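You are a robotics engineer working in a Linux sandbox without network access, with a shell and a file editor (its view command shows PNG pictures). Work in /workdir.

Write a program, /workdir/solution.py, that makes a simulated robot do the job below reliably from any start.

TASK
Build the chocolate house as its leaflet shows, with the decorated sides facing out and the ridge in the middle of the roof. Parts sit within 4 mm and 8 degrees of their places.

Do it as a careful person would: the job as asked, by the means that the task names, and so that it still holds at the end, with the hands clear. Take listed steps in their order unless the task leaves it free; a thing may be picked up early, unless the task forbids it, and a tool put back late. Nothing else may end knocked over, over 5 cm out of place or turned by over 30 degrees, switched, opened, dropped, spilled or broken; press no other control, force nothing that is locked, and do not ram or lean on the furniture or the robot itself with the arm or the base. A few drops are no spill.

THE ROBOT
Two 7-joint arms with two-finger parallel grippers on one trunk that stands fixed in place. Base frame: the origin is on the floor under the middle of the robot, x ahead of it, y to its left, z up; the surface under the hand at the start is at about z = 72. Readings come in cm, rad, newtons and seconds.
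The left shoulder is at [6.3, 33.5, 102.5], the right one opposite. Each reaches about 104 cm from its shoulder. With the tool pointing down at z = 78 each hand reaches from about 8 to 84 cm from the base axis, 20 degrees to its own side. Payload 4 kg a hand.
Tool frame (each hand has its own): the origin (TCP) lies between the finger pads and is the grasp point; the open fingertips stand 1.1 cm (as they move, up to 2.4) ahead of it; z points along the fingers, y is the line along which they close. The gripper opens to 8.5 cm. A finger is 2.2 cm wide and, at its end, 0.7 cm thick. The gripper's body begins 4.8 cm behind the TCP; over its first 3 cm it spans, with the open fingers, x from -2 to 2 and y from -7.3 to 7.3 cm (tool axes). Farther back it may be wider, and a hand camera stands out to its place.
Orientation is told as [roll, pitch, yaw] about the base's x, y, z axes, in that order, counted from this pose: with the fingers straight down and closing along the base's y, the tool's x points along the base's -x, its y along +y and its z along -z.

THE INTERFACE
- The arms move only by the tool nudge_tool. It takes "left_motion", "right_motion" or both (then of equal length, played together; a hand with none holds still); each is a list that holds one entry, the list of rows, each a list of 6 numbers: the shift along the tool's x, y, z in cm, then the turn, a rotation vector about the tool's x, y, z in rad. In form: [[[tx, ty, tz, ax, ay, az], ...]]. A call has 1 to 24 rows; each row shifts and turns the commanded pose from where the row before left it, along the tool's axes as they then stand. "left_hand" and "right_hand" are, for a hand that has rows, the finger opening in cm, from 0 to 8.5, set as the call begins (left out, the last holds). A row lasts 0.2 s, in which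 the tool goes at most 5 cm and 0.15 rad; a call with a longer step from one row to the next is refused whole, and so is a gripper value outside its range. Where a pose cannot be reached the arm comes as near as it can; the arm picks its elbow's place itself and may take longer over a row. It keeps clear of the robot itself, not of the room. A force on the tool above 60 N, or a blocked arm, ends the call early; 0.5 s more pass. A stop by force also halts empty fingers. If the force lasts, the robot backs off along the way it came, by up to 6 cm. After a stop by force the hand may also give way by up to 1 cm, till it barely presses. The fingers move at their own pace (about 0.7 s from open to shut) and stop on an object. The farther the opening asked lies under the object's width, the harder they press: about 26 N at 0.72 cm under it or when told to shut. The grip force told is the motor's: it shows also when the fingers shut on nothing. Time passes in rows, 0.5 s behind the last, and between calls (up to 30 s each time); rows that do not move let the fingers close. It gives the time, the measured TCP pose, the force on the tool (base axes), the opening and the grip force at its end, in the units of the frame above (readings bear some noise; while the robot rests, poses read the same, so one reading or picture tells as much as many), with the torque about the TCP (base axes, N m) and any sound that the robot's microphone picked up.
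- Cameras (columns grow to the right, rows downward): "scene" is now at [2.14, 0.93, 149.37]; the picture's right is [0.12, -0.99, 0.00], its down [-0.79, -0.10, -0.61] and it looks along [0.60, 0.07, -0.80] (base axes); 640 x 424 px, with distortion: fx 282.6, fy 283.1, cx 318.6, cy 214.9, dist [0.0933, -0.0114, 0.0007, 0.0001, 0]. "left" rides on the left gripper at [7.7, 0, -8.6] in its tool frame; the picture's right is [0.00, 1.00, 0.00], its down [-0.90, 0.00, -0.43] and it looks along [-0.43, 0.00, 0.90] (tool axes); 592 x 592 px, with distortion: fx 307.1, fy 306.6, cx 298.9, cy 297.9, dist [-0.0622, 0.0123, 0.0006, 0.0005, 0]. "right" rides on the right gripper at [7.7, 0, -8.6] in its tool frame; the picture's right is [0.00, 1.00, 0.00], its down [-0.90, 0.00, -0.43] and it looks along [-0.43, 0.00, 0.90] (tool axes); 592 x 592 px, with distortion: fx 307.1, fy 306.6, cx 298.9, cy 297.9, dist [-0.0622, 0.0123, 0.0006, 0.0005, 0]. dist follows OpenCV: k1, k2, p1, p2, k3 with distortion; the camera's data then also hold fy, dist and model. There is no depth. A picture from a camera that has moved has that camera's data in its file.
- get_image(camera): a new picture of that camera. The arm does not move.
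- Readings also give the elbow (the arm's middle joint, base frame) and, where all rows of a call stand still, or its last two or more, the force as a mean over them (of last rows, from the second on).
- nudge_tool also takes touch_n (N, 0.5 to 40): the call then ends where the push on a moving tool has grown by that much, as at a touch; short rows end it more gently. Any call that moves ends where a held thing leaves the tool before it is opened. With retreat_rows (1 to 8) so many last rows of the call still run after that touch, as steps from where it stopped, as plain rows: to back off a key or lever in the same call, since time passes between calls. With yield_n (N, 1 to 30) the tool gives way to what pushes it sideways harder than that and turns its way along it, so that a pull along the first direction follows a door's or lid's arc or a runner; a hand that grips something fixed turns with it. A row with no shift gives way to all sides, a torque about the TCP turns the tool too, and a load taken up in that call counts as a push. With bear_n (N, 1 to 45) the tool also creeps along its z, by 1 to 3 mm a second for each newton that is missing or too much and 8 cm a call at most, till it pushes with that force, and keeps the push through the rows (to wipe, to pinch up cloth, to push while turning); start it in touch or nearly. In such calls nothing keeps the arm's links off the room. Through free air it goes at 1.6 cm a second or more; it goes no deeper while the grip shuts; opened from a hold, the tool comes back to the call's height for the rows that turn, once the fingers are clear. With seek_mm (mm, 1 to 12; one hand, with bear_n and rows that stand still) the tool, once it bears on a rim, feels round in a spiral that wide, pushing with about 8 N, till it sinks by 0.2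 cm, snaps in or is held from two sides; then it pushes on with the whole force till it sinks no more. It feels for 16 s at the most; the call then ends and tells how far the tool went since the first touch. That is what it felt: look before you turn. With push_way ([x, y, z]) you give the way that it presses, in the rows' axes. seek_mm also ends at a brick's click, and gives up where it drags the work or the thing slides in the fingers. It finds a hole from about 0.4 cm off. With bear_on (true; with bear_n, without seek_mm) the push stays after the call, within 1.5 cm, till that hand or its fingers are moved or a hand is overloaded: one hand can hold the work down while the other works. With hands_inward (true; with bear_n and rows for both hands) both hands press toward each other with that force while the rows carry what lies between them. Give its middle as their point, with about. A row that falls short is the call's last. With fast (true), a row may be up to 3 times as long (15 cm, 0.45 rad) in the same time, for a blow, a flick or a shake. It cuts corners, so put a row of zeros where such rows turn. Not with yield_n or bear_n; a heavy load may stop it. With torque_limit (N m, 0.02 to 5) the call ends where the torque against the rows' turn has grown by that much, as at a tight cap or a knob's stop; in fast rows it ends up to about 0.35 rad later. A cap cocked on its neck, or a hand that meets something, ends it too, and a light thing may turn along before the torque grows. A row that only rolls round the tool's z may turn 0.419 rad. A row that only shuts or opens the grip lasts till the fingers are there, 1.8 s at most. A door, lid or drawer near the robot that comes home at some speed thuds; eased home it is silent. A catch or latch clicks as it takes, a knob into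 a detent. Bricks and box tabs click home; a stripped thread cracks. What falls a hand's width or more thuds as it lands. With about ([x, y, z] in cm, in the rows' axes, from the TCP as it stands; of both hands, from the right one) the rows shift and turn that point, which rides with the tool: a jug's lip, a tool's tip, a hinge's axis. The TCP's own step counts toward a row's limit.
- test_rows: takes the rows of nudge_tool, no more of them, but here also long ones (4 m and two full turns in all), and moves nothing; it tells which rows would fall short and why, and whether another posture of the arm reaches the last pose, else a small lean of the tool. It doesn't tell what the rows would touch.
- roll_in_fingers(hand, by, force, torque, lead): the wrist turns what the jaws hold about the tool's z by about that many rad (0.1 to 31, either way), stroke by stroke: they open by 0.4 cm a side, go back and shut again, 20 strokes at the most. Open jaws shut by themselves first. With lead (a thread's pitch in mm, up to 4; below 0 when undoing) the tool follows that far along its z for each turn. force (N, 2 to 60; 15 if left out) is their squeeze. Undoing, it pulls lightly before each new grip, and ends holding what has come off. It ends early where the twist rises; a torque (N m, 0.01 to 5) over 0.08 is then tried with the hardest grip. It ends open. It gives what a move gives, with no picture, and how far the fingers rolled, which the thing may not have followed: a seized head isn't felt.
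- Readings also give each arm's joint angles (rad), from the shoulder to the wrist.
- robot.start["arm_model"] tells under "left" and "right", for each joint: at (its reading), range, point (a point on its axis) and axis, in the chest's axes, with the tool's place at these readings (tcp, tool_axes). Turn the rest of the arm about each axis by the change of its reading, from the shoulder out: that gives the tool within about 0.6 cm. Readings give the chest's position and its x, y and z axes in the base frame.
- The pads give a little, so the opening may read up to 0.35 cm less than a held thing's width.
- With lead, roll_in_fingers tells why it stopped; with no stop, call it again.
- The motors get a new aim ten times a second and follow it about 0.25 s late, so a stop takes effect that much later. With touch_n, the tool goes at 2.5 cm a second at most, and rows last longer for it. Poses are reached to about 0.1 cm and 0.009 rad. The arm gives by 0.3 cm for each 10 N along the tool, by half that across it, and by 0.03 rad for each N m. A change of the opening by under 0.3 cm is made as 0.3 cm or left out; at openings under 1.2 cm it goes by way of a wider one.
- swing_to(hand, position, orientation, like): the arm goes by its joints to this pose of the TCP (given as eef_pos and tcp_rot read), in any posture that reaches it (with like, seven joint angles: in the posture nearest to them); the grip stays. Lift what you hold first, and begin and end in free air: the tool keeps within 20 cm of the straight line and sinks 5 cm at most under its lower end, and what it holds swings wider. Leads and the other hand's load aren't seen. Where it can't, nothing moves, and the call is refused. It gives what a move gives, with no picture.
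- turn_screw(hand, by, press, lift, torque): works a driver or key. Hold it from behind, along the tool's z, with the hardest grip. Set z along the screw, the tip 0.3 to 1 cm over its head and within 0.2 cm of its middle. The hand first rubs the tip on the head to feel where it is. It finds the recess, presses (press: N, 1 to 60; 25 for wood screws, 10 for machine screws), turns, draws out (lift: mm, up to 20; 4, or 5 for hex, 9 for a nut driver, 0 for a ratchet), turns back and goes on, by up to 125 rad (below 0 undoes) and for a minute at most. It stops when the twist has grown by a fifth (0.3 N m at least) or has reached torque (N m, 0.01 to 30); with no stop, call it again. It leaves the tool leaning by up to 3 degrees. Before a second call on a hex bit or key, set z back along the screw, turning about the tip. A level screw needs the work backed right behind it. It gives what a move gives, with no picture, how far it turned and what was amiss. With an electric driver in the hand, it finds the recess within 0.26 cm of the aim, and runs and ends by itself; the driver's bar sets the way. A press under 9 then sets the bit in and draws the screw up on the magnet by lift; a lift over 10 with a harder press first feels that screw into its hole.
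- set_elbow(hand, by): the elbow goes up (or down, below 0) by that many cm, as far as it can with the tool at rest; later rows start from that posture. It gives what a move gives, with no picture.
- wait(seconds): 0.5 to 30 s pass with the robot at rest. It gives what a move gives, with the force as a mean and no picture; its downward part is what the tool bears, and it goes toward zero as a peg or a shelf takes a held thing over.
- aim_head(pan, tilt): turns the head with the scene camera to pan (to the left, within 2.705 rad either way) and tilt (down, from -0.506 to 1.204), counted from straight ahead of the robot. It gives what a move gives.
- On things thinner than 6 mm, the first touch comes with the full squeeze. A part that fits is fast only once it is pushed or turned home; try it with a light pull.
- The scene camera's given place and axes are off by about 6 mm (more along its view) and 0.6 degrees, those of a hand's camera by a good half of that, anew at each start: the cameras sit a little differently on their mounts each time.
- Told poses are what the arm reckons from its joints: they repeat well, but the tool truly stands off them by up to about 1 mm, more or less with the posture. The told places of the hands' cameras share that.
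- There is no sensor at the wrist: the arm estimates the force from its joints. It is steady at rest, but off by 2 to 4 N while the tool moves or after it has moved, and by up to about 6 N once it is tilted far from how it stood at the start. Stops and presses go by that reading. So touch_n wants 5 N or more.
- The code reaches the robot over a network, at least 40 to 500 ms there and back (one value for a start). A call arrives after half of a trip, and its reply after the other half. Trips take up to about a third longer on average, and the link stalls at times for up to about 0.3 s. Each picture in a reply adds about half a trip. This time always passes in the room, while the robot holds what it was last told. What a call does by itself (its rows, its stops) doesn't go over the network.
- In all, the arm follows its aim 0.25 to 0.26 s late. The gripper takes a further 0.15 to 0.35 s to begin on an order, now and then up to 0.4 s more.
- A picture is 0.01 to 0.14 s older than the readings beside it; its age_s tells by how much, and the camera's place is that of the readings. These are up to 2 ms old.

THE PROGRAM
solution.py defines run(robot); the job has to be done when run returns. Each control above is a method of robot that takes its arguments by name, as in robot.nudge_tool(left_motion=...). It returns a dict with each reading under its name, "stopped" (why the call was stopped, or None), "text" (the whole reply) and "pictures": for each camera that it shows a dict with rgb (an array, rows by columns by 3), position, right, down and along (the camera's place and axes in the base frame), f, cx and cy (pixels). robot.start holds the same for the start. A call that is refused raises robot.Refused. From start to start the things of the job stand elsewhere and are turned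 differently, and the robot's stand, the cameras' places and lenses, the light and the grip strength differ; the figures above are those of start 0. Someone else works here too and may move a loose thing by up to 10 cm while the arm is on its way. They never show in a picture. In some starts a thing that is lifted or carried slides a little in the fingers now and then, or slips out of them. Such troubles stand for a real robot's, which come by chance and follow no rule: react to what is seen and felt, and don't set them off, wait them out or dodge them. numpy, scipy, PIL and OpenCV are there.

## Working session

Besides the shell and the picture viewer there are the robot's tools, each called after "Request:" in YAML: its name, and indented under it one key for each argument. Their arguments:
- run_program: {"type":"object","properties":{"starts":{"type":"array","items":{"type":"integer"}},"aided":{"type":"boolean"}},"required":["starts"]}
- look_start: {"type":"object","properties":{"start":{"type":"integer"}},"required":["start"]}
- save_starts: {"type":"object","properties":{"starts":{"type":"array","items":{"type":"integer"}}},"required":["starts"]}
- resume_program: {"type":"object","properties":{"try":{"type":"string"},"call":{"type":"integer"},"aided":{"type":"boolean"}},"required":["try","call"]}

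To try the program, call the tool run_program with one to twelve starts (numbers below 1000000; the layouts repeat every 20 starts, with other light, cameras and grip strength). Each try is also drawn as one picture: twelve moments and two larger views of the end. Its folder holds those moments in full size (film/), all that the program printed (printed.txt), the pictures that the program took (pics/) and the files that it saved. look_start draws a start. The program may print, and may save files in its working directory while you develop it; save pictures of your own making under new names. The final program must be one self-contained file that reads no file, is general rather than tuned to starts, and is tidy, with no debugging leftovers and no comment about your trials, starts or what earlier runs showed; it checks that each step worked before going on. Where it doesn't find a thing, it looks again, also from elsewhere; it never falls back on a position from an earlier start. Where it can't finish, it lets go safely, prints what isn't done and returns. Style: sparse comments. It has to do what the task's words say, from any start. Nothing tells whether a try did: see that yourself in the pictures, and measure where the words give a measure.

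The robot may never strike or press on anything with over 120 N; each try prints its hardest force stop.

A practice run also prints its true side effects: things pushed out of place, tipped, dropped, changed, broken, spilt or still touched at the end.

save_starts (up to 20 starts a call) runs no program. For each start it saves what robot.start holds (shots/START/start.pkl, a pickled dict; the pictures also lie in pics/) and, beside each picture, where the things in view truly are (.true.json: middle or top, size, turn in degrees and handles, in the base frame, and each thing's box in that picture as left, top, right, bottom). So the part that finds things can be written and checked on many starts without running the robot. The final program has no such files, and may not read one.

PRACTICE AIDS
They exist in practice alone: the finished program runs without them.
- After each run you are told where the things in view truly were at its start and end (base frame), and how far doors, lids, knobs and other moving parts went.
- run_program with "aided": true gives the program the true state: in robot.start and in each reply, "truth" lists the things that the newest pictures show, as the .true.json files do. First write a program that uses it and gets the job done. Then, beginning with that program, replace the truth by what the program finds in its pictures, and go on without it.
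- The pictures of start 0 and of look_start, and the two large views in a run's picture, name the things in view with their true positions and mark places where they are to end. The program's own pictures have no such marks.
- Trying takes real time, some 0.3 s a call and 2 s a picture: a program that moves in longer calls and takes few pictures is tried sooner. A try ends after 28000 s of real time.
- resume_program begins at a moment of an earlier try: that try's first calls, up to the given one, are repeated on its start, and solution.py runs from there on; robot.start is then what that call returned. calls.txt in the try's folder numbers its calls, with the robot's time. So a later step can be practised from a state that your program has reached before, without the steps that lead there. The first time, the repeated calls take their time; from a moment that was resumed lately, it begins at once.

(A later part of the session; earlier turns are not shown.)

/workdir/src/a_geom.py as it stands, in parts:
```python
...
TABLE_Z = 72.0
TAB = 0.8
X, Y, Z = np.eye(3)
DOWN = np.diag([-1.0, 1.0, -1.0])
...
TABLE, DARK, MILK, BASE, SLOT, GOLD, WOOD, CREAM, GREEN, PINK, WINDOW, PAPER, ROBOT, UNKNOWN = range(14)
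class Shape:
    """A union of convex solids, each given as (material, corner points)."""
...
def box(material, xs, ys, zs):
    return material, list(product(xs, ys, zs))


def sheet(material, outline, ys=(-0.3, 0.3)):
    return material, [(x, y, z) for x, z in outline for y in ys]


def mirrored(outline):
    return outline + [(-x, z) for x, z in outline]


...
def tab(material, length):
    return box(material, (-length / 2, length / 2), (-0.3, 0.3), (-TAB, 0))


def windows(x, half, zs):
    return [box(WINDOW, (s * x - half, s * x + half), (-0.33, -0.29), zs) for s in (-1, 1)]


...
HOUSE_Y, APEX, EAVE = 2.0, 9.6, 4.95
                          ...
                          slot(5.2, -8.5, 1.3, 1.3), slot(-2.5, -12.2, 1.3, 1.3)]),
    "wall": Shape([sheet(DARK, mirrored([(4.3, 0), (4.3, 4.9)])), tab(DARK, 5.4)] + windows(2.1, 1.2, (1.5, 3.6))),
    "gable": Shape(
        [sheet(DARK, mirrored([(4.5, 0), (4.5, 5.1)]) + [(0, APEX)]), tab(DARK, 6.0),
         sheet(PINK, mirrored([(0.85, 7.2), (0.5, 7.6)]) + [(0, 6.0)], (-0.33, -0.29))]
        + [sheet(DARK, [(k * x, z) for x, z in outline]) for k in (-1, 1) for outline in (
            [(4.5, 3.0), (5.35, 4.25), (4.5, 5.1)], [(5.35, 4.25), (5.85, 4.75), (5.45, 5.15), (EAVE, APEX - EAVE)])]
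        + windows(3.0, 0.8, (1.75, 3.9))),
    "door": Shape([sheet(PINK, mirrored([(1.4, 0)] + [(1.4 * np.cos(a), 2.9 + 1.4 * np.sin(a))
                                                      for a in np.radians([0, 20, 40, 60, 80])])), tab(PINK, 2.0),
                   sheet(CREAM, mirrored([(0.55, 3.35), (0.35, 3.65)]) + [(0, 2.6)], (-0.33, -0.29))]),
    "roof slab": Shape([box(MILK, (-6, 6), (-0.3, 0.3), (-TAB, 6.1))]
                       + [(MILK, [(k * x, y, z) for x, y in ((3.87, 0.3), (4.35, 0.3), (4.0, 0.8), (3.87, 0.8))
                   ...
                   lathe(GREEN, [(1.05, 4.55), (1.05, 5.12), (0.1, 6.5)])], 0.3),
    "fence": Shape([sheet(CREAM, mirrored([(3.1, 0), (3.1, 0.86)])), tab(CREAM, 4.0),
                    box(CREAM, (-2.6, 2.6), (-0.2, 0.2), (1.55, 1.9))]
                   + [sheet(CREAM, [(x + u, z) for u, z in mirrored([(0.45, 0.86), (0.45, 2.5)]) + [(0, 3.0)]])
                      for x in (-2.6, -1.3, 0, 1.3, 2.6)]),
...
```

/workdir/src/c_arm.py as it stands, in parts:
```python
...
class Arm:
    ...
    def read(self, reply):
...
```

```bash
cd /workdir && cat dv.py b1.py fk.sh mk.sh g15.py g16.py; ls runs
```

```text
import pickle, json, time, os
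for f in sorted(os.listdir('/workdir/src')):
    if f[0] in 'abcdefg' and f.endswith('.py'): exec(compile(open('/workdir/src/'+f).read(),f,'exec'))
np.set_printoptions(precision=2,suppress=True,linewidth=180)
def loadp(p,mount=None):
    o=pickle.load(open(p,'rb')); pic=Picture(list(o['pictures'].values())[0],mount); pic.o=o; pic.cam=list(o['pictures'])[0]; return pic
def save(n,im): cv2.imwrite(n,np.ascontiguousarray(np.clip(im,0,255).astype(np.uint8)[:,:,::-1]))
def tile(ims,n):
    h=max(i.shape[0] for i in ims);w=max(i.shape[1] for i in ims)
    ims=[np.pad(i,((0,h-i.shape[0]),(0,w-i.shape[1]),(0,0))) for i in ims];ims+=[ims[0]*0]*(-len(ims)%n)
    return np.vstack([np.hstack(ims[i:i+n]) for i in range(0,len(ims),n)])
def overlay(pic,scene,z=2,crop=None,g=.6,dots=None):
    H,W=pic.rgb.shape[:2];x0,y0,x1,y1=crop or (0,0,W,H)
    U,V=np.meshgrid(x0+(np.arange(int((x1-x0)*z))+.5)/z-.5,y0+(np.arange(int((y1-y0)*z))+.5)/z-.5);px=np.stack([U,V],-1)
    im=(np.clip(pic.sample(px),0,255)/255)**g*255
    if scene:
        idx,d,m,up=trace([(t.shape,t.pose) for t in scene],pic.pose[:3,3],pic.rays(px))
        L=(idx*100+m).reshape(U.shape);e=np.zeros(U.shape,bool);e[:-1]|=L[1:]!=L[:-1];e[:,:-1]|=L[:,1:]!=L[:,:-1]
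        im[e]=im[e]*.3+np.array([0,255,255])*.7
    im=np.ascontiguousarray(im)
    if dots is not None:
        off,st=dots.measure(2)
        for p,o,s in zip(dots.pixels,off,st):
            cv2.circle(im,(int((p[0]-x0+.5)*z),int((p[1]-y0+.5)*z)),1,(0,255,0) if abs(o)<1 and s>3 else (255,0,0),-1)
    return im
def around(pic,P,r):
    c=pic.project(np.array(P,float));return (int(c[0]-r),int(c[1]-r),int(c[0]+r),int(c[1]+r))
def world(truth):
    S=[]
    for t in truth:
        n=t['name'].replace('chocolate ','').replace('house ','')
        if n in('base','wall holder','roof holder','ridge','leaflet'):
            h=Thing(n,spot(*t['centre'][:2],t['yaw'],72-SHAPES[n].low[2]));S.append(h)
            S+=[Thing(k,spot(x,y),h) for k,x,y in STOCK.get(n,[])]
    return S
def alltruth(i):
    th={}
    for c in ['scene','left','right']:
        for t in json.load(open(f'/workdir/shots/{i}/pics/000_{c}.true.json'))['things']: th[(t['name'],tuple(t['centre']))]=t
    return list(th.values())
def handthing(st,h,w=None):
    g=Thing('hand',frame(Rot.from_euler('xyz',st[h+'_tcp_rot']).as_matrix()@DOWN,st[h+'_eef_pos']));g.shape=gripper(round(min(8.5,st[h+'_width']),1));return g

import glob,ast
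class Run:
    def __init__(s,name):
        s.dir=sorted(glob.glob(f'/workdir/runs/{name}*'))[0];s.snaps={};s.truth={}
        f=open(s.dir+'/snaps.pkl','rb')
        while True:
            try:n,tag,d=pickle.load(f)
            except Exception:break
            s.snaps[n]=(tag,d)
            if tag=='truth':
                d=dict(d['@dict']);s.truth[d['idx']]=ast.literal_eval(d['truth'])
        s.files=[p for p in sorted(glob.glob(s.dir+'/pics/*.png'),key=lambda p:int(os.path.basename(p).split('_')[0])) if not os.path.basename(p).startswith('000')]
    def rgb(s,i): return cv2.imread(s.files[i-1])[:,:,::-1].astype(np.float32)
    def pic(s,i):
        d=json.load(open(s.files[i-1][:-4]+'.json'));d['rgb']=s.rgb(i);p=Picture(d);p.idx=i;return p
    def get(s,n):
        memo={}
        def un(o):
            if isinstance(o,tuple) and o and isinstance(o[0],str) and o[0][0]=='@':
                return SHAPES[o[1]] if o[0]=='@shape' else gripper(o[1]) if o[0]=='@gripper' else (s.rgb(o[1]) if o[1] else np.zeros((592,592,3),np.float32))
            if isinstance(o,dict):
                if id(o) in memo:return memo[id(o)]
                if '@set' in o:return {un(v) for v in o['@set']}
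                if '@dict' in o:return {un(k):un(v) for k,v in o['@dict']}
                r=memo[id(o)]=object.__new__(globals()[o['@']])
                for k,v in o.items():
                    if k!='@':r.__dict__[k]=un(v)
                return r
            if isinstance(o,list):return [un(v) for v in o]
            return o
        return un(s.snaps[n][1])
def vv(T):
    v=untwist(T);return "%s %s"%(v[:3],np.degrees(v[3:]).round(1))
def showfit(run,n,z=3,r=110,refit=True,full=False,g=.6):
    k=run.get(n);k.pop('call',0);st={x:x.local for x in k['free']}
    if refit:
        f=fit(**k);print(n,[(t.name,int(a),int(b)) for t,(a,b) in f.items() if b],[(x.name,vv(inv(st[x])@x.local)) for x in st])
    t=k['things'][0];ims=[]
    for p in k['pictures']:
        crop=None if full else around(p,apply(t.pose,t.shape.centre),r)
        ims.append(overlay(p,k['scene'],z,crop,g,Edges(p,k['things'],k['scene'])))
    return ims
# benchmark of check_hold on logged pictures
from dv import *
import sys
rng=np.random.default_rng(1)
for name in sys.argv[1:]:
    r=Run(name);holds=[n for n,(t,_) in r.snaps.items() if t=='hold'];last=None;cnt=0;out=[]
    for n in holds:
        k=r.get(n);b,arm,pics=k['b'],k['arm'],k['pictures'];part=arm.held;pads=part.parent
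        key=(len(b.built),);cnt=cnt+1 if key==last else 0;last=key
        if cnt>1: continue
        tr=[x for p in pics for x in r.truth.get(p.idx,[]) if x['name'].endswith(part.name)]
        if not tr: continue
        c=min(tr,key=lambda x:norm(x['centre']-part.middle))['centre']
        was=pads.local;e0=part.middle-c;t=time.time();slid=b.check_hold(arm,pics);a=b.agrees;e1=part.middle-c;good=pads.local;G=part.pose
        res=[]
        for j in range(3):
            v=rng.normal(size=2);v=v/norm(v)*rng.uniform(.3,1.3)
            pads.local=good@twist([v[0],0,v[1],0,np.radians(rng.normal()*5),0]);b.check_hold(arm,pics)
            d,ang=apart(G,part.pose);res.append('%.2f/%.0f(%.2f)'%(d,ang,b.agrees) if d>.2 or ang>3 else '.')
        print(name[-2:],n,part.name,'a %.2f'%a,'err %.2f>%.2f'%(norm(e0),norm(e1)),'SLID'*slid,*res,flush=True)
#!/bin/bash
export OMP_NUM_THREADS=1 OPENBLAS_NUM_THREADS=1
cd /workdir
echo "$@" | tr ' ' '\n' | xargs -P2 -I{} sh -c 'o=$(python3 fake.py {} 2>&1 | grep -v -E "swing|no truth" | tail -3); echo "{} $(grep -o "FACE.*" /tmp/fake/{}/log.txt | cut -c7- | tr "\n" " ") F$(grep -c "watch.*False" /tmp/fake/{}/log.txt) $o"'
#!/bin/bash
cd /workdir
if [ "$1" = final ]; then cat src/[a-g]*.py > solution.py; else cat src/[a-g]*.py src/z_dev.py > solution.py; fi
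python3 -m py_compile solution.py && wc -l solution.py
from dv import *
acc={};PX=50
def add(t,p,sc,tag):
    if t.name in('tree','ridge'):return
    sh=t.shape;eye=apply(inv(t.pose),p.pose[:3,3]);side=np.sign(eye[1]);d=eye-sh.centre
    if abs(unit(d)[1])<.5 or norm(d)>36:return
    xs=np.arange(-6.6,6.6,1/PX) if sh.high[0]>4 else np.arange(-3.6,3.6,1/PX);zs=np.arange(sh.high[2]+.5,-1.3,-1/PX)
    U,V=np.meshgrid(xs,zs);P=apply(t.pose,np.stack([U,U*0+.3*side,V],-1));px=p.project(P)
    S=P[::5,::5].reshape(-1,3);e=p.pose[:3,3]
    dep=trace([(o.shape,o.pose) for o in sc if o is not t],e,unit(S-e))[1]
    ok=cv2.resize((dep>norm(S-e,axis=1)-.05).reshape(P[::5,::5].shape[:2]).astype(np.uint8),U.shape[::-1],interpolation=0)*p.shows(px)
    w=ok*(1/norm(d))**3
    a=acc.setdefault((t.name,int(side),tag),[0,0,0,xs,zs]);a[0]=a[0]+p.sample(px)*w[...,None];a[1]=a[1]+w;a[2]+=1
for name in '007_start3 008_start5 008_start8 008_start9 008_start10 008_start11 008_start6'.split():
    r=Run(name);seen=set()
    for n,(tag,_) in r.snaps.items():
        if tag!='hold':continue
        k=r.get(n);b=k['b'];key=len(b.built)
        if key in seen:continue
        seen.add(key);sc=b.scene()
        for p in k['pictures']:
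            add(k['arm'].held,p,sc,'held')
            for t in b.built.values(): add(t,p,sc,'set')
pickle.dump(acc,open('/tmp/acc.pkl','wb'))
from dv import *
import sys
acc=pickle.load(open('/tmp/acc.pkl','rb'));ims=[]
for key in sorted(acc):
    if key[0] not in sys.argv[1:]:continue
    s,w,n,xs,zs=acc[key];im=np.ascontiguousarray((np.clip(s/(w[...,None]+1e-12),0,255)/255)**.6*255);sh=SHAPES[key[0]]
    for P in sh.points:
        if P[1]*key[1]>.1: cv2.circle(im,(int((P[0]-xs[0])*50),int((zs[0]-P[2])*50)),1,(0,255,255),-1)
    for z in range(0,10): cv2.line(im,(0,int((zs[0]-z)*50)),(10,int((zs[0]-z)*50)),(255,0,0),1)
    for x in range(-6,7): cv2.line(im,(int((x-xs[0])*50),0),(int((x-xs[0])*50),8),(255,0,0),1)
    cv2.putText(im,'%s %d %s %d'%(*key,n),(12,22),0,.5,(255,255,255));ims.append(im)
save('v/a.png',tile(ims,3 if ims[0].shape[1]>500 else 4))
002_start0
003_start0
004_start1
005_start0
005_start2
005_start3
007_start1
007_start3
008_start10
008_start11
008_start4
008_start5
008_start6
008_start7
008_start8
008_start9
```

```bash
cd /workdir && ls -la /tmp/acc.pkl; python3 g16.py door fence
```

```text
-rw-r--r-- 1 agent agent 123182108 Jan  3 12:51 /tmp/acc.pkl
```

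View /workdir/v/a.png

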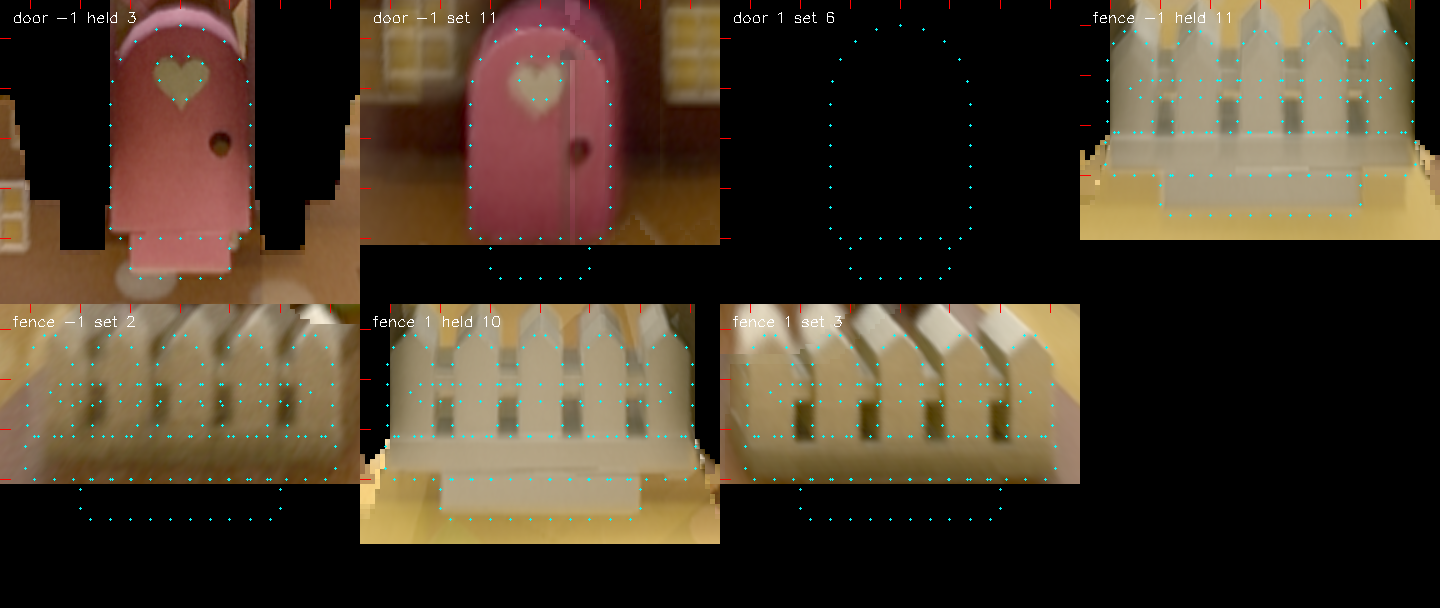

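```bash
cd /workdir && python3 g16.py "roof slab"
```

```text
(no output)
```

View /workdir/v/a.png

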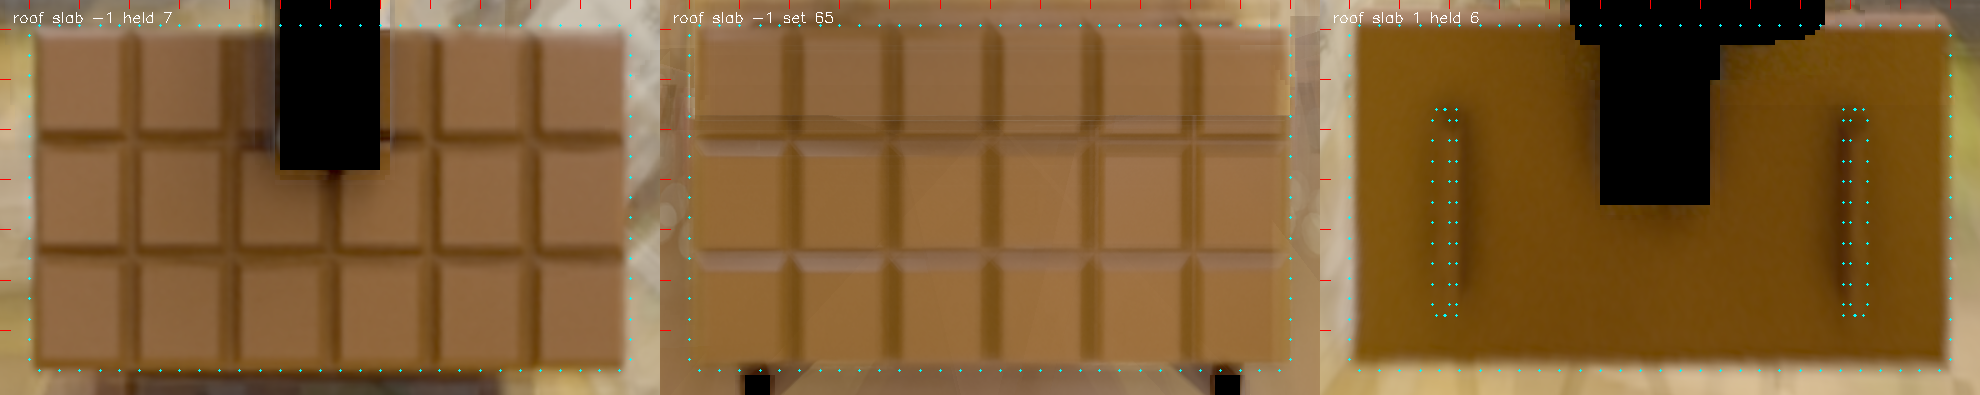

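```bash
cd /workdir && python3 - <<'E'
import re
p='src/a_geom.py';s=open(p).read()
s=s.replace('''    return box(material, (-length / 2, length / 2), (-0.3, 0.3), (-TAB, 0))
''','''    return material, [(x * (length / 2 - cut), y * (0.3 - cut), z) for x, y in product((-1, 1), repeat=2)
                      for cut, z in ((0.15, -TAB), (0, -0.66), (0, SHOULDER))]


def heart(material, tip, size):
    return sheet(material, [(x * size, tip + z * size) for x, z in mirrored([(1, 1.35), (1, 1.65), (0.6, 1.95)]) + [(0, 0)]],
                 (-0.33, -0.29))
''')
s=s.replace("TAB = 0.8\n","TAB, SHOULDER = 0.8, 0.13\n")
s=s.replace('''    "wall": Shape([sheet(DARK, mirrored([(4.3, 0), (4.3, 4.9)])), tab(DARK, 5.4)] + windows(2.1, 1.2, (1.5, 3.6))),''',
'''    "wall": Shape([sheet(DARK, mirrored([(4.3, SHOULDER), (4.3, 4.9)])), tab(DARK, 5.4)] + windows(2.1, 1.2, (1.42, 3.56))),''')
s=s.replace('''        [sheet(DARK, mirrored([(4.5, 0), (4.5, 5.1)]) + [(0, APEX)]), tab(DARK, 6.0),
         sheet(PINK, mirrored([(0.85, 7.2), (0.5, 7.6)]) + [(0, 6.0)], (-0.33, -0.29))]''',
'''        [sheet(DARK, mirrored([(4.5, SHOULDER), (4.5, 5.1)]) + [(0, APEX)]), tab(DARK, 6.0), heart(PINK, 5.35, 1.08)]''')
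s=s.replace("windows(3.0, 0.8, (1.75, 3.9))","windows(3.0, 0.8, (1.57, 3.73))")
s=s.replace('''    "door": Shape([sheet(PINK, mirrored([(1.4, 0)] + [(1.4 * np.cos(a), 2.9 + 1.4 * np.sin(a))
                                                      for a in np.radians([0, 20, 40, 60, 80])])), tab(PINK, 2.0),
                   sheet(CREAM, mirrored([(0.55, 3.35), (0.35, 3.65)]) + [(0, 2.6)], (-0.33, -0.29))]),''',
'''    "door": Shape([sheet(PINK, mirrored([(1.4, SHOULDER)] + [(1.4 * np.cos(a), 2.87 + 1.4 * np.sin(a))
                                                             for a in np.radians([0, 20, 40, 60, 80])])),
                   tab(PINK, 2.0), heart(CREAM, 2.55, 0.56)], 0.3),''')
s=s.replace('''    "roof slab": Shape([box(MILK, (-6, 6), (-0.3, 0.3), (-TAB, 6.1))]''',
'''    "roof slab": Shape([(MILK, [(k * x, y, z) for k in (-1, 1) for x, y, z in (
        (5.85, -0.3, -0.63), (5.85, -0.3, 5.95), (6, -0.15, -TAB), (6, -0.15, 6.1), (6, 0.15, -TAB), (6, 0.3, -0.65), (6, 0.3, 6.1))])]''')
s=s.replace('''    "fence": Shape([sheet(CREAM, mirrored([(3.1, 0), (3.1, 0.86)])), tab(CREAM, 4.0),''',
'''    "fence": Shape([sheet(CREAM, mirrored([(3.1, SHOULDER), (3.1, 0.84)])), tab(CREAM, 4.0),''')
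s=s.replace("mirrored([(0.45, 0.86), (0.45, 2.5)])","mirrored([(0.45, 0.84), (0.45, 2.5)])")
open(p,'w').write(s)
E
python3 g16.py gable wall; export OMP_NUM_THREADS=1; (python3 b1.py 008_start7 008_start5 > /tmp/b1a.txt &  python3 b1.py 008_start8 008_start9 > /tmp/b1b.txt; wait); cat /tmp/b1a.txt /tmp/b1b.txt
```

```text
t7 73 wall a 0.81 err 0.10>0.08  . . .
t7 84 wall a 0.52 err 0.36>0.26  0.52/1(0.58) 0.52/1(0.58) 0.53/1(0.58)
t7 110 wall a 0.90 err 0.13>0.18  . . .
t7 121 wall a 0.93 err 0.22>0.18  . . .
t7 147 gable a 0.90 err 0.08>0.06  . . .
t7 152 gable a 0.51 err 0.10>0.12  . 0.51/1(0.58) .
t7 178 gable a 0.84 err 0.13>0.16  0.54/2(0.77) 1.42/1(0.54) 0.38/2(0.77)
t7 185 gable a 0.60 err 0.92>0.86 SLID 0.35/0(0.51) 0.26/1(0.60) 0.69/7(0.54)
t7 260 door a 0.81 err 0.14>0.13  . . .
t7 271 door a 0.79 err 0.07>0.08  0.72/3(0.66) . .
t7 308 roof slab a 0.77 err 0.10>0.05  . . .
t7 319 roof slab a 0.79 err 0.04>0.01  . . .
t7 364 roof slab a 0.86 err 0.19>0.14  . . .
t7 369 roof slab a 0.81 err 0.06>0.05  . . .
t7 395 ridge a 0.44 err 0.20>0.15  . . .
t7 406 ridge a 0.51 err 0.15>0.14  0.12/5(0.58) . 0.11/5(0.56)
t7 426 tree a 0.80 err 0.15>0.11  . . .
t7 433 tree a 0.73 err 0.07>0.06  . . .
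t7 459 tree a 0.81 err 0.16>0.14  . . .
t7 464 tree a 0.70 err 0.11>0.12  1.19/2(0.30) 1.23/1(0.31) .
t7 490 fence a 0.88 err 0.18>0.13  . 0.23/6(0.69) .
t7 501 fence a 0.85 err 0.20>0.17  . . .
t7 521 fence a 0.77 err 0.08>0.13  . . .
t7 532 fence a 0.87 err 0.09>0.14  . . .
t5 69 wall a 0.90 err 0.09>0.10  . . .
t5 80 wall a 0.86 err 0.13>0.14  . . .
t5 106 wall a 0.91 err 0.10>0.11  . . .
t5 117 wall a 0.54 err 0.12>0.12  . . 0.44/0(0.53)
t5 143 gable a 0.72 err 0.07>0.11  . . .
t5 148 gable a 0.64 err 0.05>0.08  1.25/7(0.48) . .
t5 167 gable a 0.88 err 0.04>0.06  . . .
t5 172 gable a 0.56 err 0.11>0.13  . . .
t5 198 door a 0.77 err 0.14>0.11  . . .
t5 209 door a 0.81 err 0.15>0.17  1.14/4(0.38) . 0.49/4(0.69)
t5 235 roof slab a 0.80 err 0.12>0.13  . . .
t5 246 roof slab a 0.68 err 0.10>0.10  . . .
t5 272 roof slab a 0.91 err 0.11>0.09  . . .
t5 283 roof slab a 0.87 err 0.14>0.09  . 0.61/2(0.87) .
t5 309 ridge a 0.93 err 0.08>0.11  . . .
t5 314 ridge a 0.87 err 0.07>0.09  . . .
t5 333 tree a 0.82 err 0.11>0.13  . . .
t5 338 tree a 0.71 err 0.16>0.16  0.20/2(0.72) . .
t5 364 tree a 0.83 err 0.10>0.09  . . .
t5 369 tree a 0.68 err 0.12>0.10  0.40/5(0.49) 0.35/4(0.66) 0.66/7(0.65)
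t5 395 fence a 0.86 err 0.15>0.10  1.35/3(0.34) . .
t5 400 fence a 0.84 err 0.05>0.10  . 0.42/20(0.68) .
t5 426 fence a 0.76 err 0.06>0.07  . . .
t5 437 fence a 0.90 err 0.07>0.10  . . 0.08/7(0.59)
t8 74 wall a 0.90 err 0.04>0.07  . . .
t8 79 wall a 0.91 err 0.06>0.13  . . .
t8 105 wall a 0.81 err 0.14>0.15  . . .
t8 116 wall a 0.72 err 0.29>0.25  . . .
t8 142 gable a 0.78 err 0.19>0.11  . . .
t8 149 gable a 0.53 err 0.11>0.08  . 0.62/1(0.60) .
t8 197 gable a 0.75 err 0.08>0.09  0.20/2(0.68) . .
t8 202 gable a 0.57 err 0.06>0.10  0.43/1(0.51) . 0.73/0(0.52)
t8 222 door a 0.81 err 0.12>0.09  . . .
t8 233 door a 0.70 err 0.04>0.09  0.47/4(0.63) 0.44/4(0.67) 0.91/6(0.64)
t8 270 roof slab a 0.79 err 0.09>0.07  . . .
t8 281 roof slab a 0.84 err 0.09>0.09  . . .
t8 301 roof slab a 0.78 err 0.06>0.04  0.31/2(0.90) . 0.31/2(0.89)
t8 306 roof slab a 0.86 err 0.23>0.10  . . .
t8 332 ridge a 0.78 err 0.04>0.07  . . .
t8 343 ridge a 0.73 err 0.05>0.05  . . .
t8 362 tree a 0.83 err 0.02>0.04  . . .
t8 367 tree a 0.65 err 0.07>0.04  . . .
t8 393 tree a 0.78 err 0.04>0.04  . . .
t8 398 tree a 0.71 err 0.05>0.02  1.19/2(0.38) 0.28/2(0.50) .
t8 424 fence a 0.68 err 0.07>0.06  . . .
t8 435 fence a 0.79 err 0.08>0.06  . . .
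t8 483 fence a 0.80 err 0.05>0.07  0.76/17(0.65) . .
t8 494 fence a 0.87 err 0.05>0.06  . . .
t9 74 wall a 0.73 err 0.07>0.09  . . .
t9 85 wall a 0.79 err 0.11>0.09  . . .
t9 105 wall a 0.74 err 0.08>0.06  . . .
t9 116 wall a 0.77 err 0.08>0.09  . . 0.47/1(0.52)
t9 142 gable a 0.86 err 0.05>0.05  . . .
t9 147 gable a 0.79 err 0.03>0.07  . 0.72/1(0.55) .
t9 166 gable a 0.79 err 0.08>0.09  . . .
t9 177 gable a 0.66 err 0.07>0.02  . . .
t9 203 door a 0.82 err 0.09>0.09  . . .
t9 214 door a 0.78 err 0.08>0.10  1.04/1(0.57) . 0.84/2(0.68)
t9 239 roof slab a 0.84 err 0.11>0.06  . . .
t9 246 roof slab a 0.78 err 0.09>0.09  . . .
t9 271 roof slab a 0.88 err 0.07>0.08  0.23/1(0.83) . .
t9 276 roof slab a 0.80 err 0.04>0.06  . . .
t9 295 ridge a 0.81 err 0.14>0.13  . . .
t9 300 ridge a 0.85 err 0.03>0.15  . . .
t9 320 tree a 0.80 err 0.18>0.16  . . .
t9 325 tree a 0.76 err 0.13>0.16  . . .
t9 355 tree a 0.72 err 0.07>0.12  . . .
t9 366 tree a 0.79 err 0.21>0.22  . 0.93/10(0.49) .
t9 385 fence a 0.90 err 0.13>0.12  1.37/3(0.41) . .
t9 396 fence a 0.85 err 0.13>0.09  . 0.10/9(0.74) .
t9 415 fence a 0.77 err 0.16>0.13  . . .
t9 420 fence a 0.82 err 0.18>0.14  . . 0.12/13(0.75)
```

View /workdir/v/a.png

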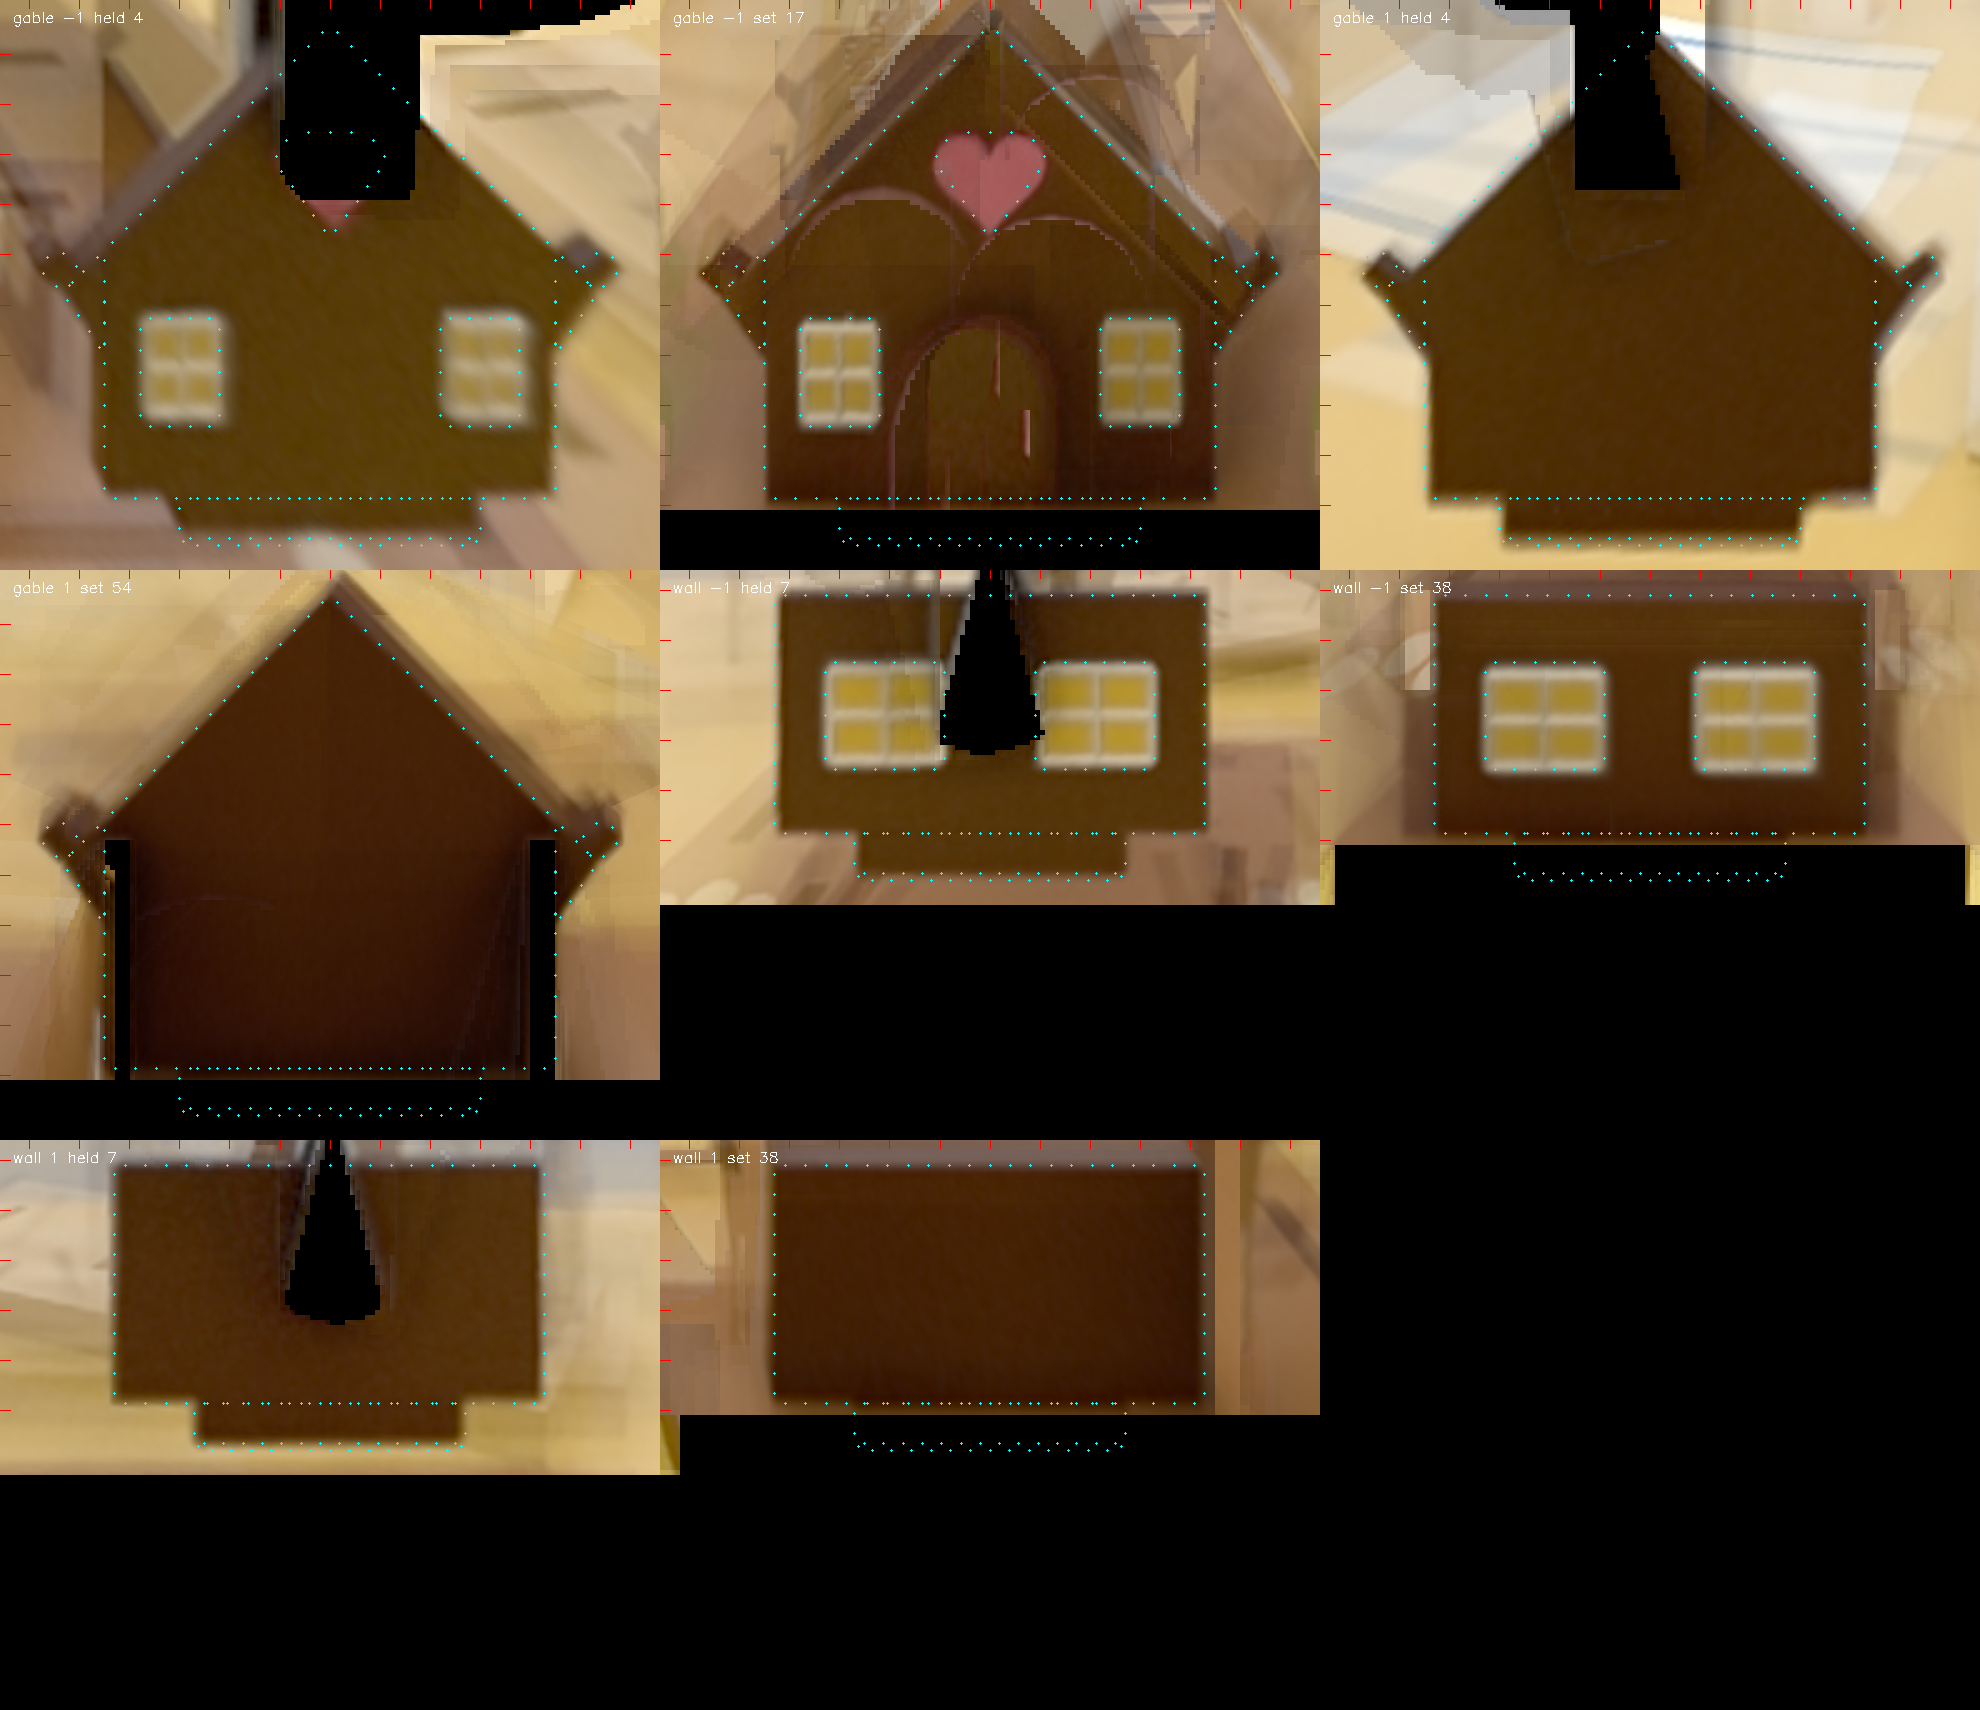

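```bash
cd /workdir && ./mk.sh && time ./fk.sh $(seq 0 19)
```

```text
1714 solution.py
1 .89 .89 .65 .54 .89 .93 .57 .74 .32 .52 .58 .49  F0 DEV built 12 calls 326 pics 110 sim 0s real 41s cpu 40s
0 .89 .89 .54 .65 .90 .94 .65 .79 .33 .33 .60 .75  F0 DEV built 12 calls 324 pics 110 sim 0s real 41s cpu 41s
2 .89 .79 .49 .63 .88 .89 .56 .66 .42 .42 .45 .57  F0 DEV built 12 calls 325 pics 110 sim 0s real 42s cpu 41s
3 .88 .88 .60 .50 .88 .90 .56 .88 .39 .44 .43 .43  F0 unreach right [ 28.97 -10.6  101.7 ] [[ 0.37 -0.28 -0.33  2.3  -0.15  0.59 -3.05]]
DEV built 12 calls 333 pics 110 sim 0s real 45s cpu 44s
4 .57 .70 .77 .85 .50 .55 .79 .64 .74 .59 .59 .50  F0 DEV built 12 calls 333 pics 110 sim 0s real 46s cpu 46s
5 .88 .79 .57 .71 .89 .96 .57 .48 .24 .48 .67 .67  F0 DEV built 12 calls 336 pics 110 sim 0s real 43s cpu 43s
6 .89 .79 .67 .67 .90 .95 .53 .51 .27 .57 .67 .61  F0 DEV built 12 calls 343 pics 110 sim 0s real 45s cpu 45s
7 .88 .87 .62 .62 .89 .92 .55 .48 .36 .40 .46 .67  F0 unreach left [36.73  8.97 88.47] [[ 3.05 -1.51  1.04  2.11 -1.73 -2.04  3.05]]
unreach left [37.14  9.1  88.39] [[ 3.05 -1.51  1.06  2.1  -1.72 -2.04  3.05]]
DEV built 12 calls 345 pics 110 sim 0s real 47s cpu 46s
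9 .89 .79 .53 .53 .89 .95 .57 .74 .50 .38 .66 .47  F0 unreach left [28.73 36.96 90.77] [[-0.5   0.26 -0.41  2.15  0.12  1.03  3.05]]
DEV built 12 calls 344 pics 110 sim 0s real 47s cpu 46s
8 .88 .78 .61 .60 .88 .90 .64 .77 .44 .44 .43 .78  F0 DEV built 12 calls 335 pics 110 sim 0s real 50s cpu 49s
11 .89 .79 .69 .58 .90 .96 .57 .60 .33 .49 .63 .50  F0 DEV built 12 calls 328 pics 110 sim 0s real 44s cpu 43s
10 .89 .89 .71 .71 .89 .95 .57 .63 .38 .51 .48 .66  F0 DEV built 12 calls 334 pics 110 sim 0s real 48s cpu 48s
12 .89 .89 .69 .69 .90 .96 .54 .85 .23 .35 .81 .64  F0 DEV built 12 calls 328 pics 110 sim 0s real 46s cpu 46s
13 .88 .78 .61 .59 .88 .89 .56 .46 .41 .43 .43 .79  F0 unreach right [ 32.33  -8.57 102.06] [[ 0.58 -0.15 -0.13  2.21 -0.08  0.59 -3.05]]
unreach right [ 31.44  -8.82 101.69] [[ 0.3  -0.19 -0.4   2.25 -0.13  0.55 -3.05]]
DEV built 12 calls 350 pics 110 sim 0s real 47s cpu 46s
14 .86 .77 .63 .64 .91 .75 .75 .75 .75 .75 .75 .75 .75 .75 .75 .75  F1 [402] trouble in build: no try brought it further
Not finished: no try brought it further. Not in place: door, roof slab, roof slab, ridge, tree, tree, fence, fence.
DEV built 4 calls 407 pics 140 sim 0s real 44s cpu 44s
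15 .63 .77 .88 .64 .19 .50 .75 .63 .73 .89 .52 .24  F3 DEV built 12 calls 355 pics 110 sim 0s real 60s cpu 60s
17 .89 .89 .67 .56 .90 .95 .53 .31 .28 .29 .51 .51  F0 unreach right [ 32.03  -7.72 101.54] [[ 0.29 -0.15 -0.44  2.21 -0.1   0.56 -3.05]]
unreach right [ 31.62  -7.4  101.7 ] [[ 0.1  -0.17 -0.62  2.22 -0.16  0.55 -3.05]]
DEV built 12 calls 325 pics 110 sim 0s real 42s cpu 42s
16 .88 .78 .61 .74 .79 .89 .64 .43 .41 .16 .69 .86  F5 DEV built 12 calls 362 pics 110 sim 0s real 90s cpu 89s
18 .89 .79 .45 .60 .90 .94 .54 .54 .35 .35 .59 .59  F0 DEV built 12 calls 334 pics 110 sim 0s real 48s cpu 48s
19 .89 .79 .67 .67 .90 .95 .53 .56 .28 .56 .51 .52  F0 DEV built 12 calls 342 pics 110 sim 0s real 50s cpu 49s
real	8m21.521s
user	15m20.088s
sys	0m46.678s
```

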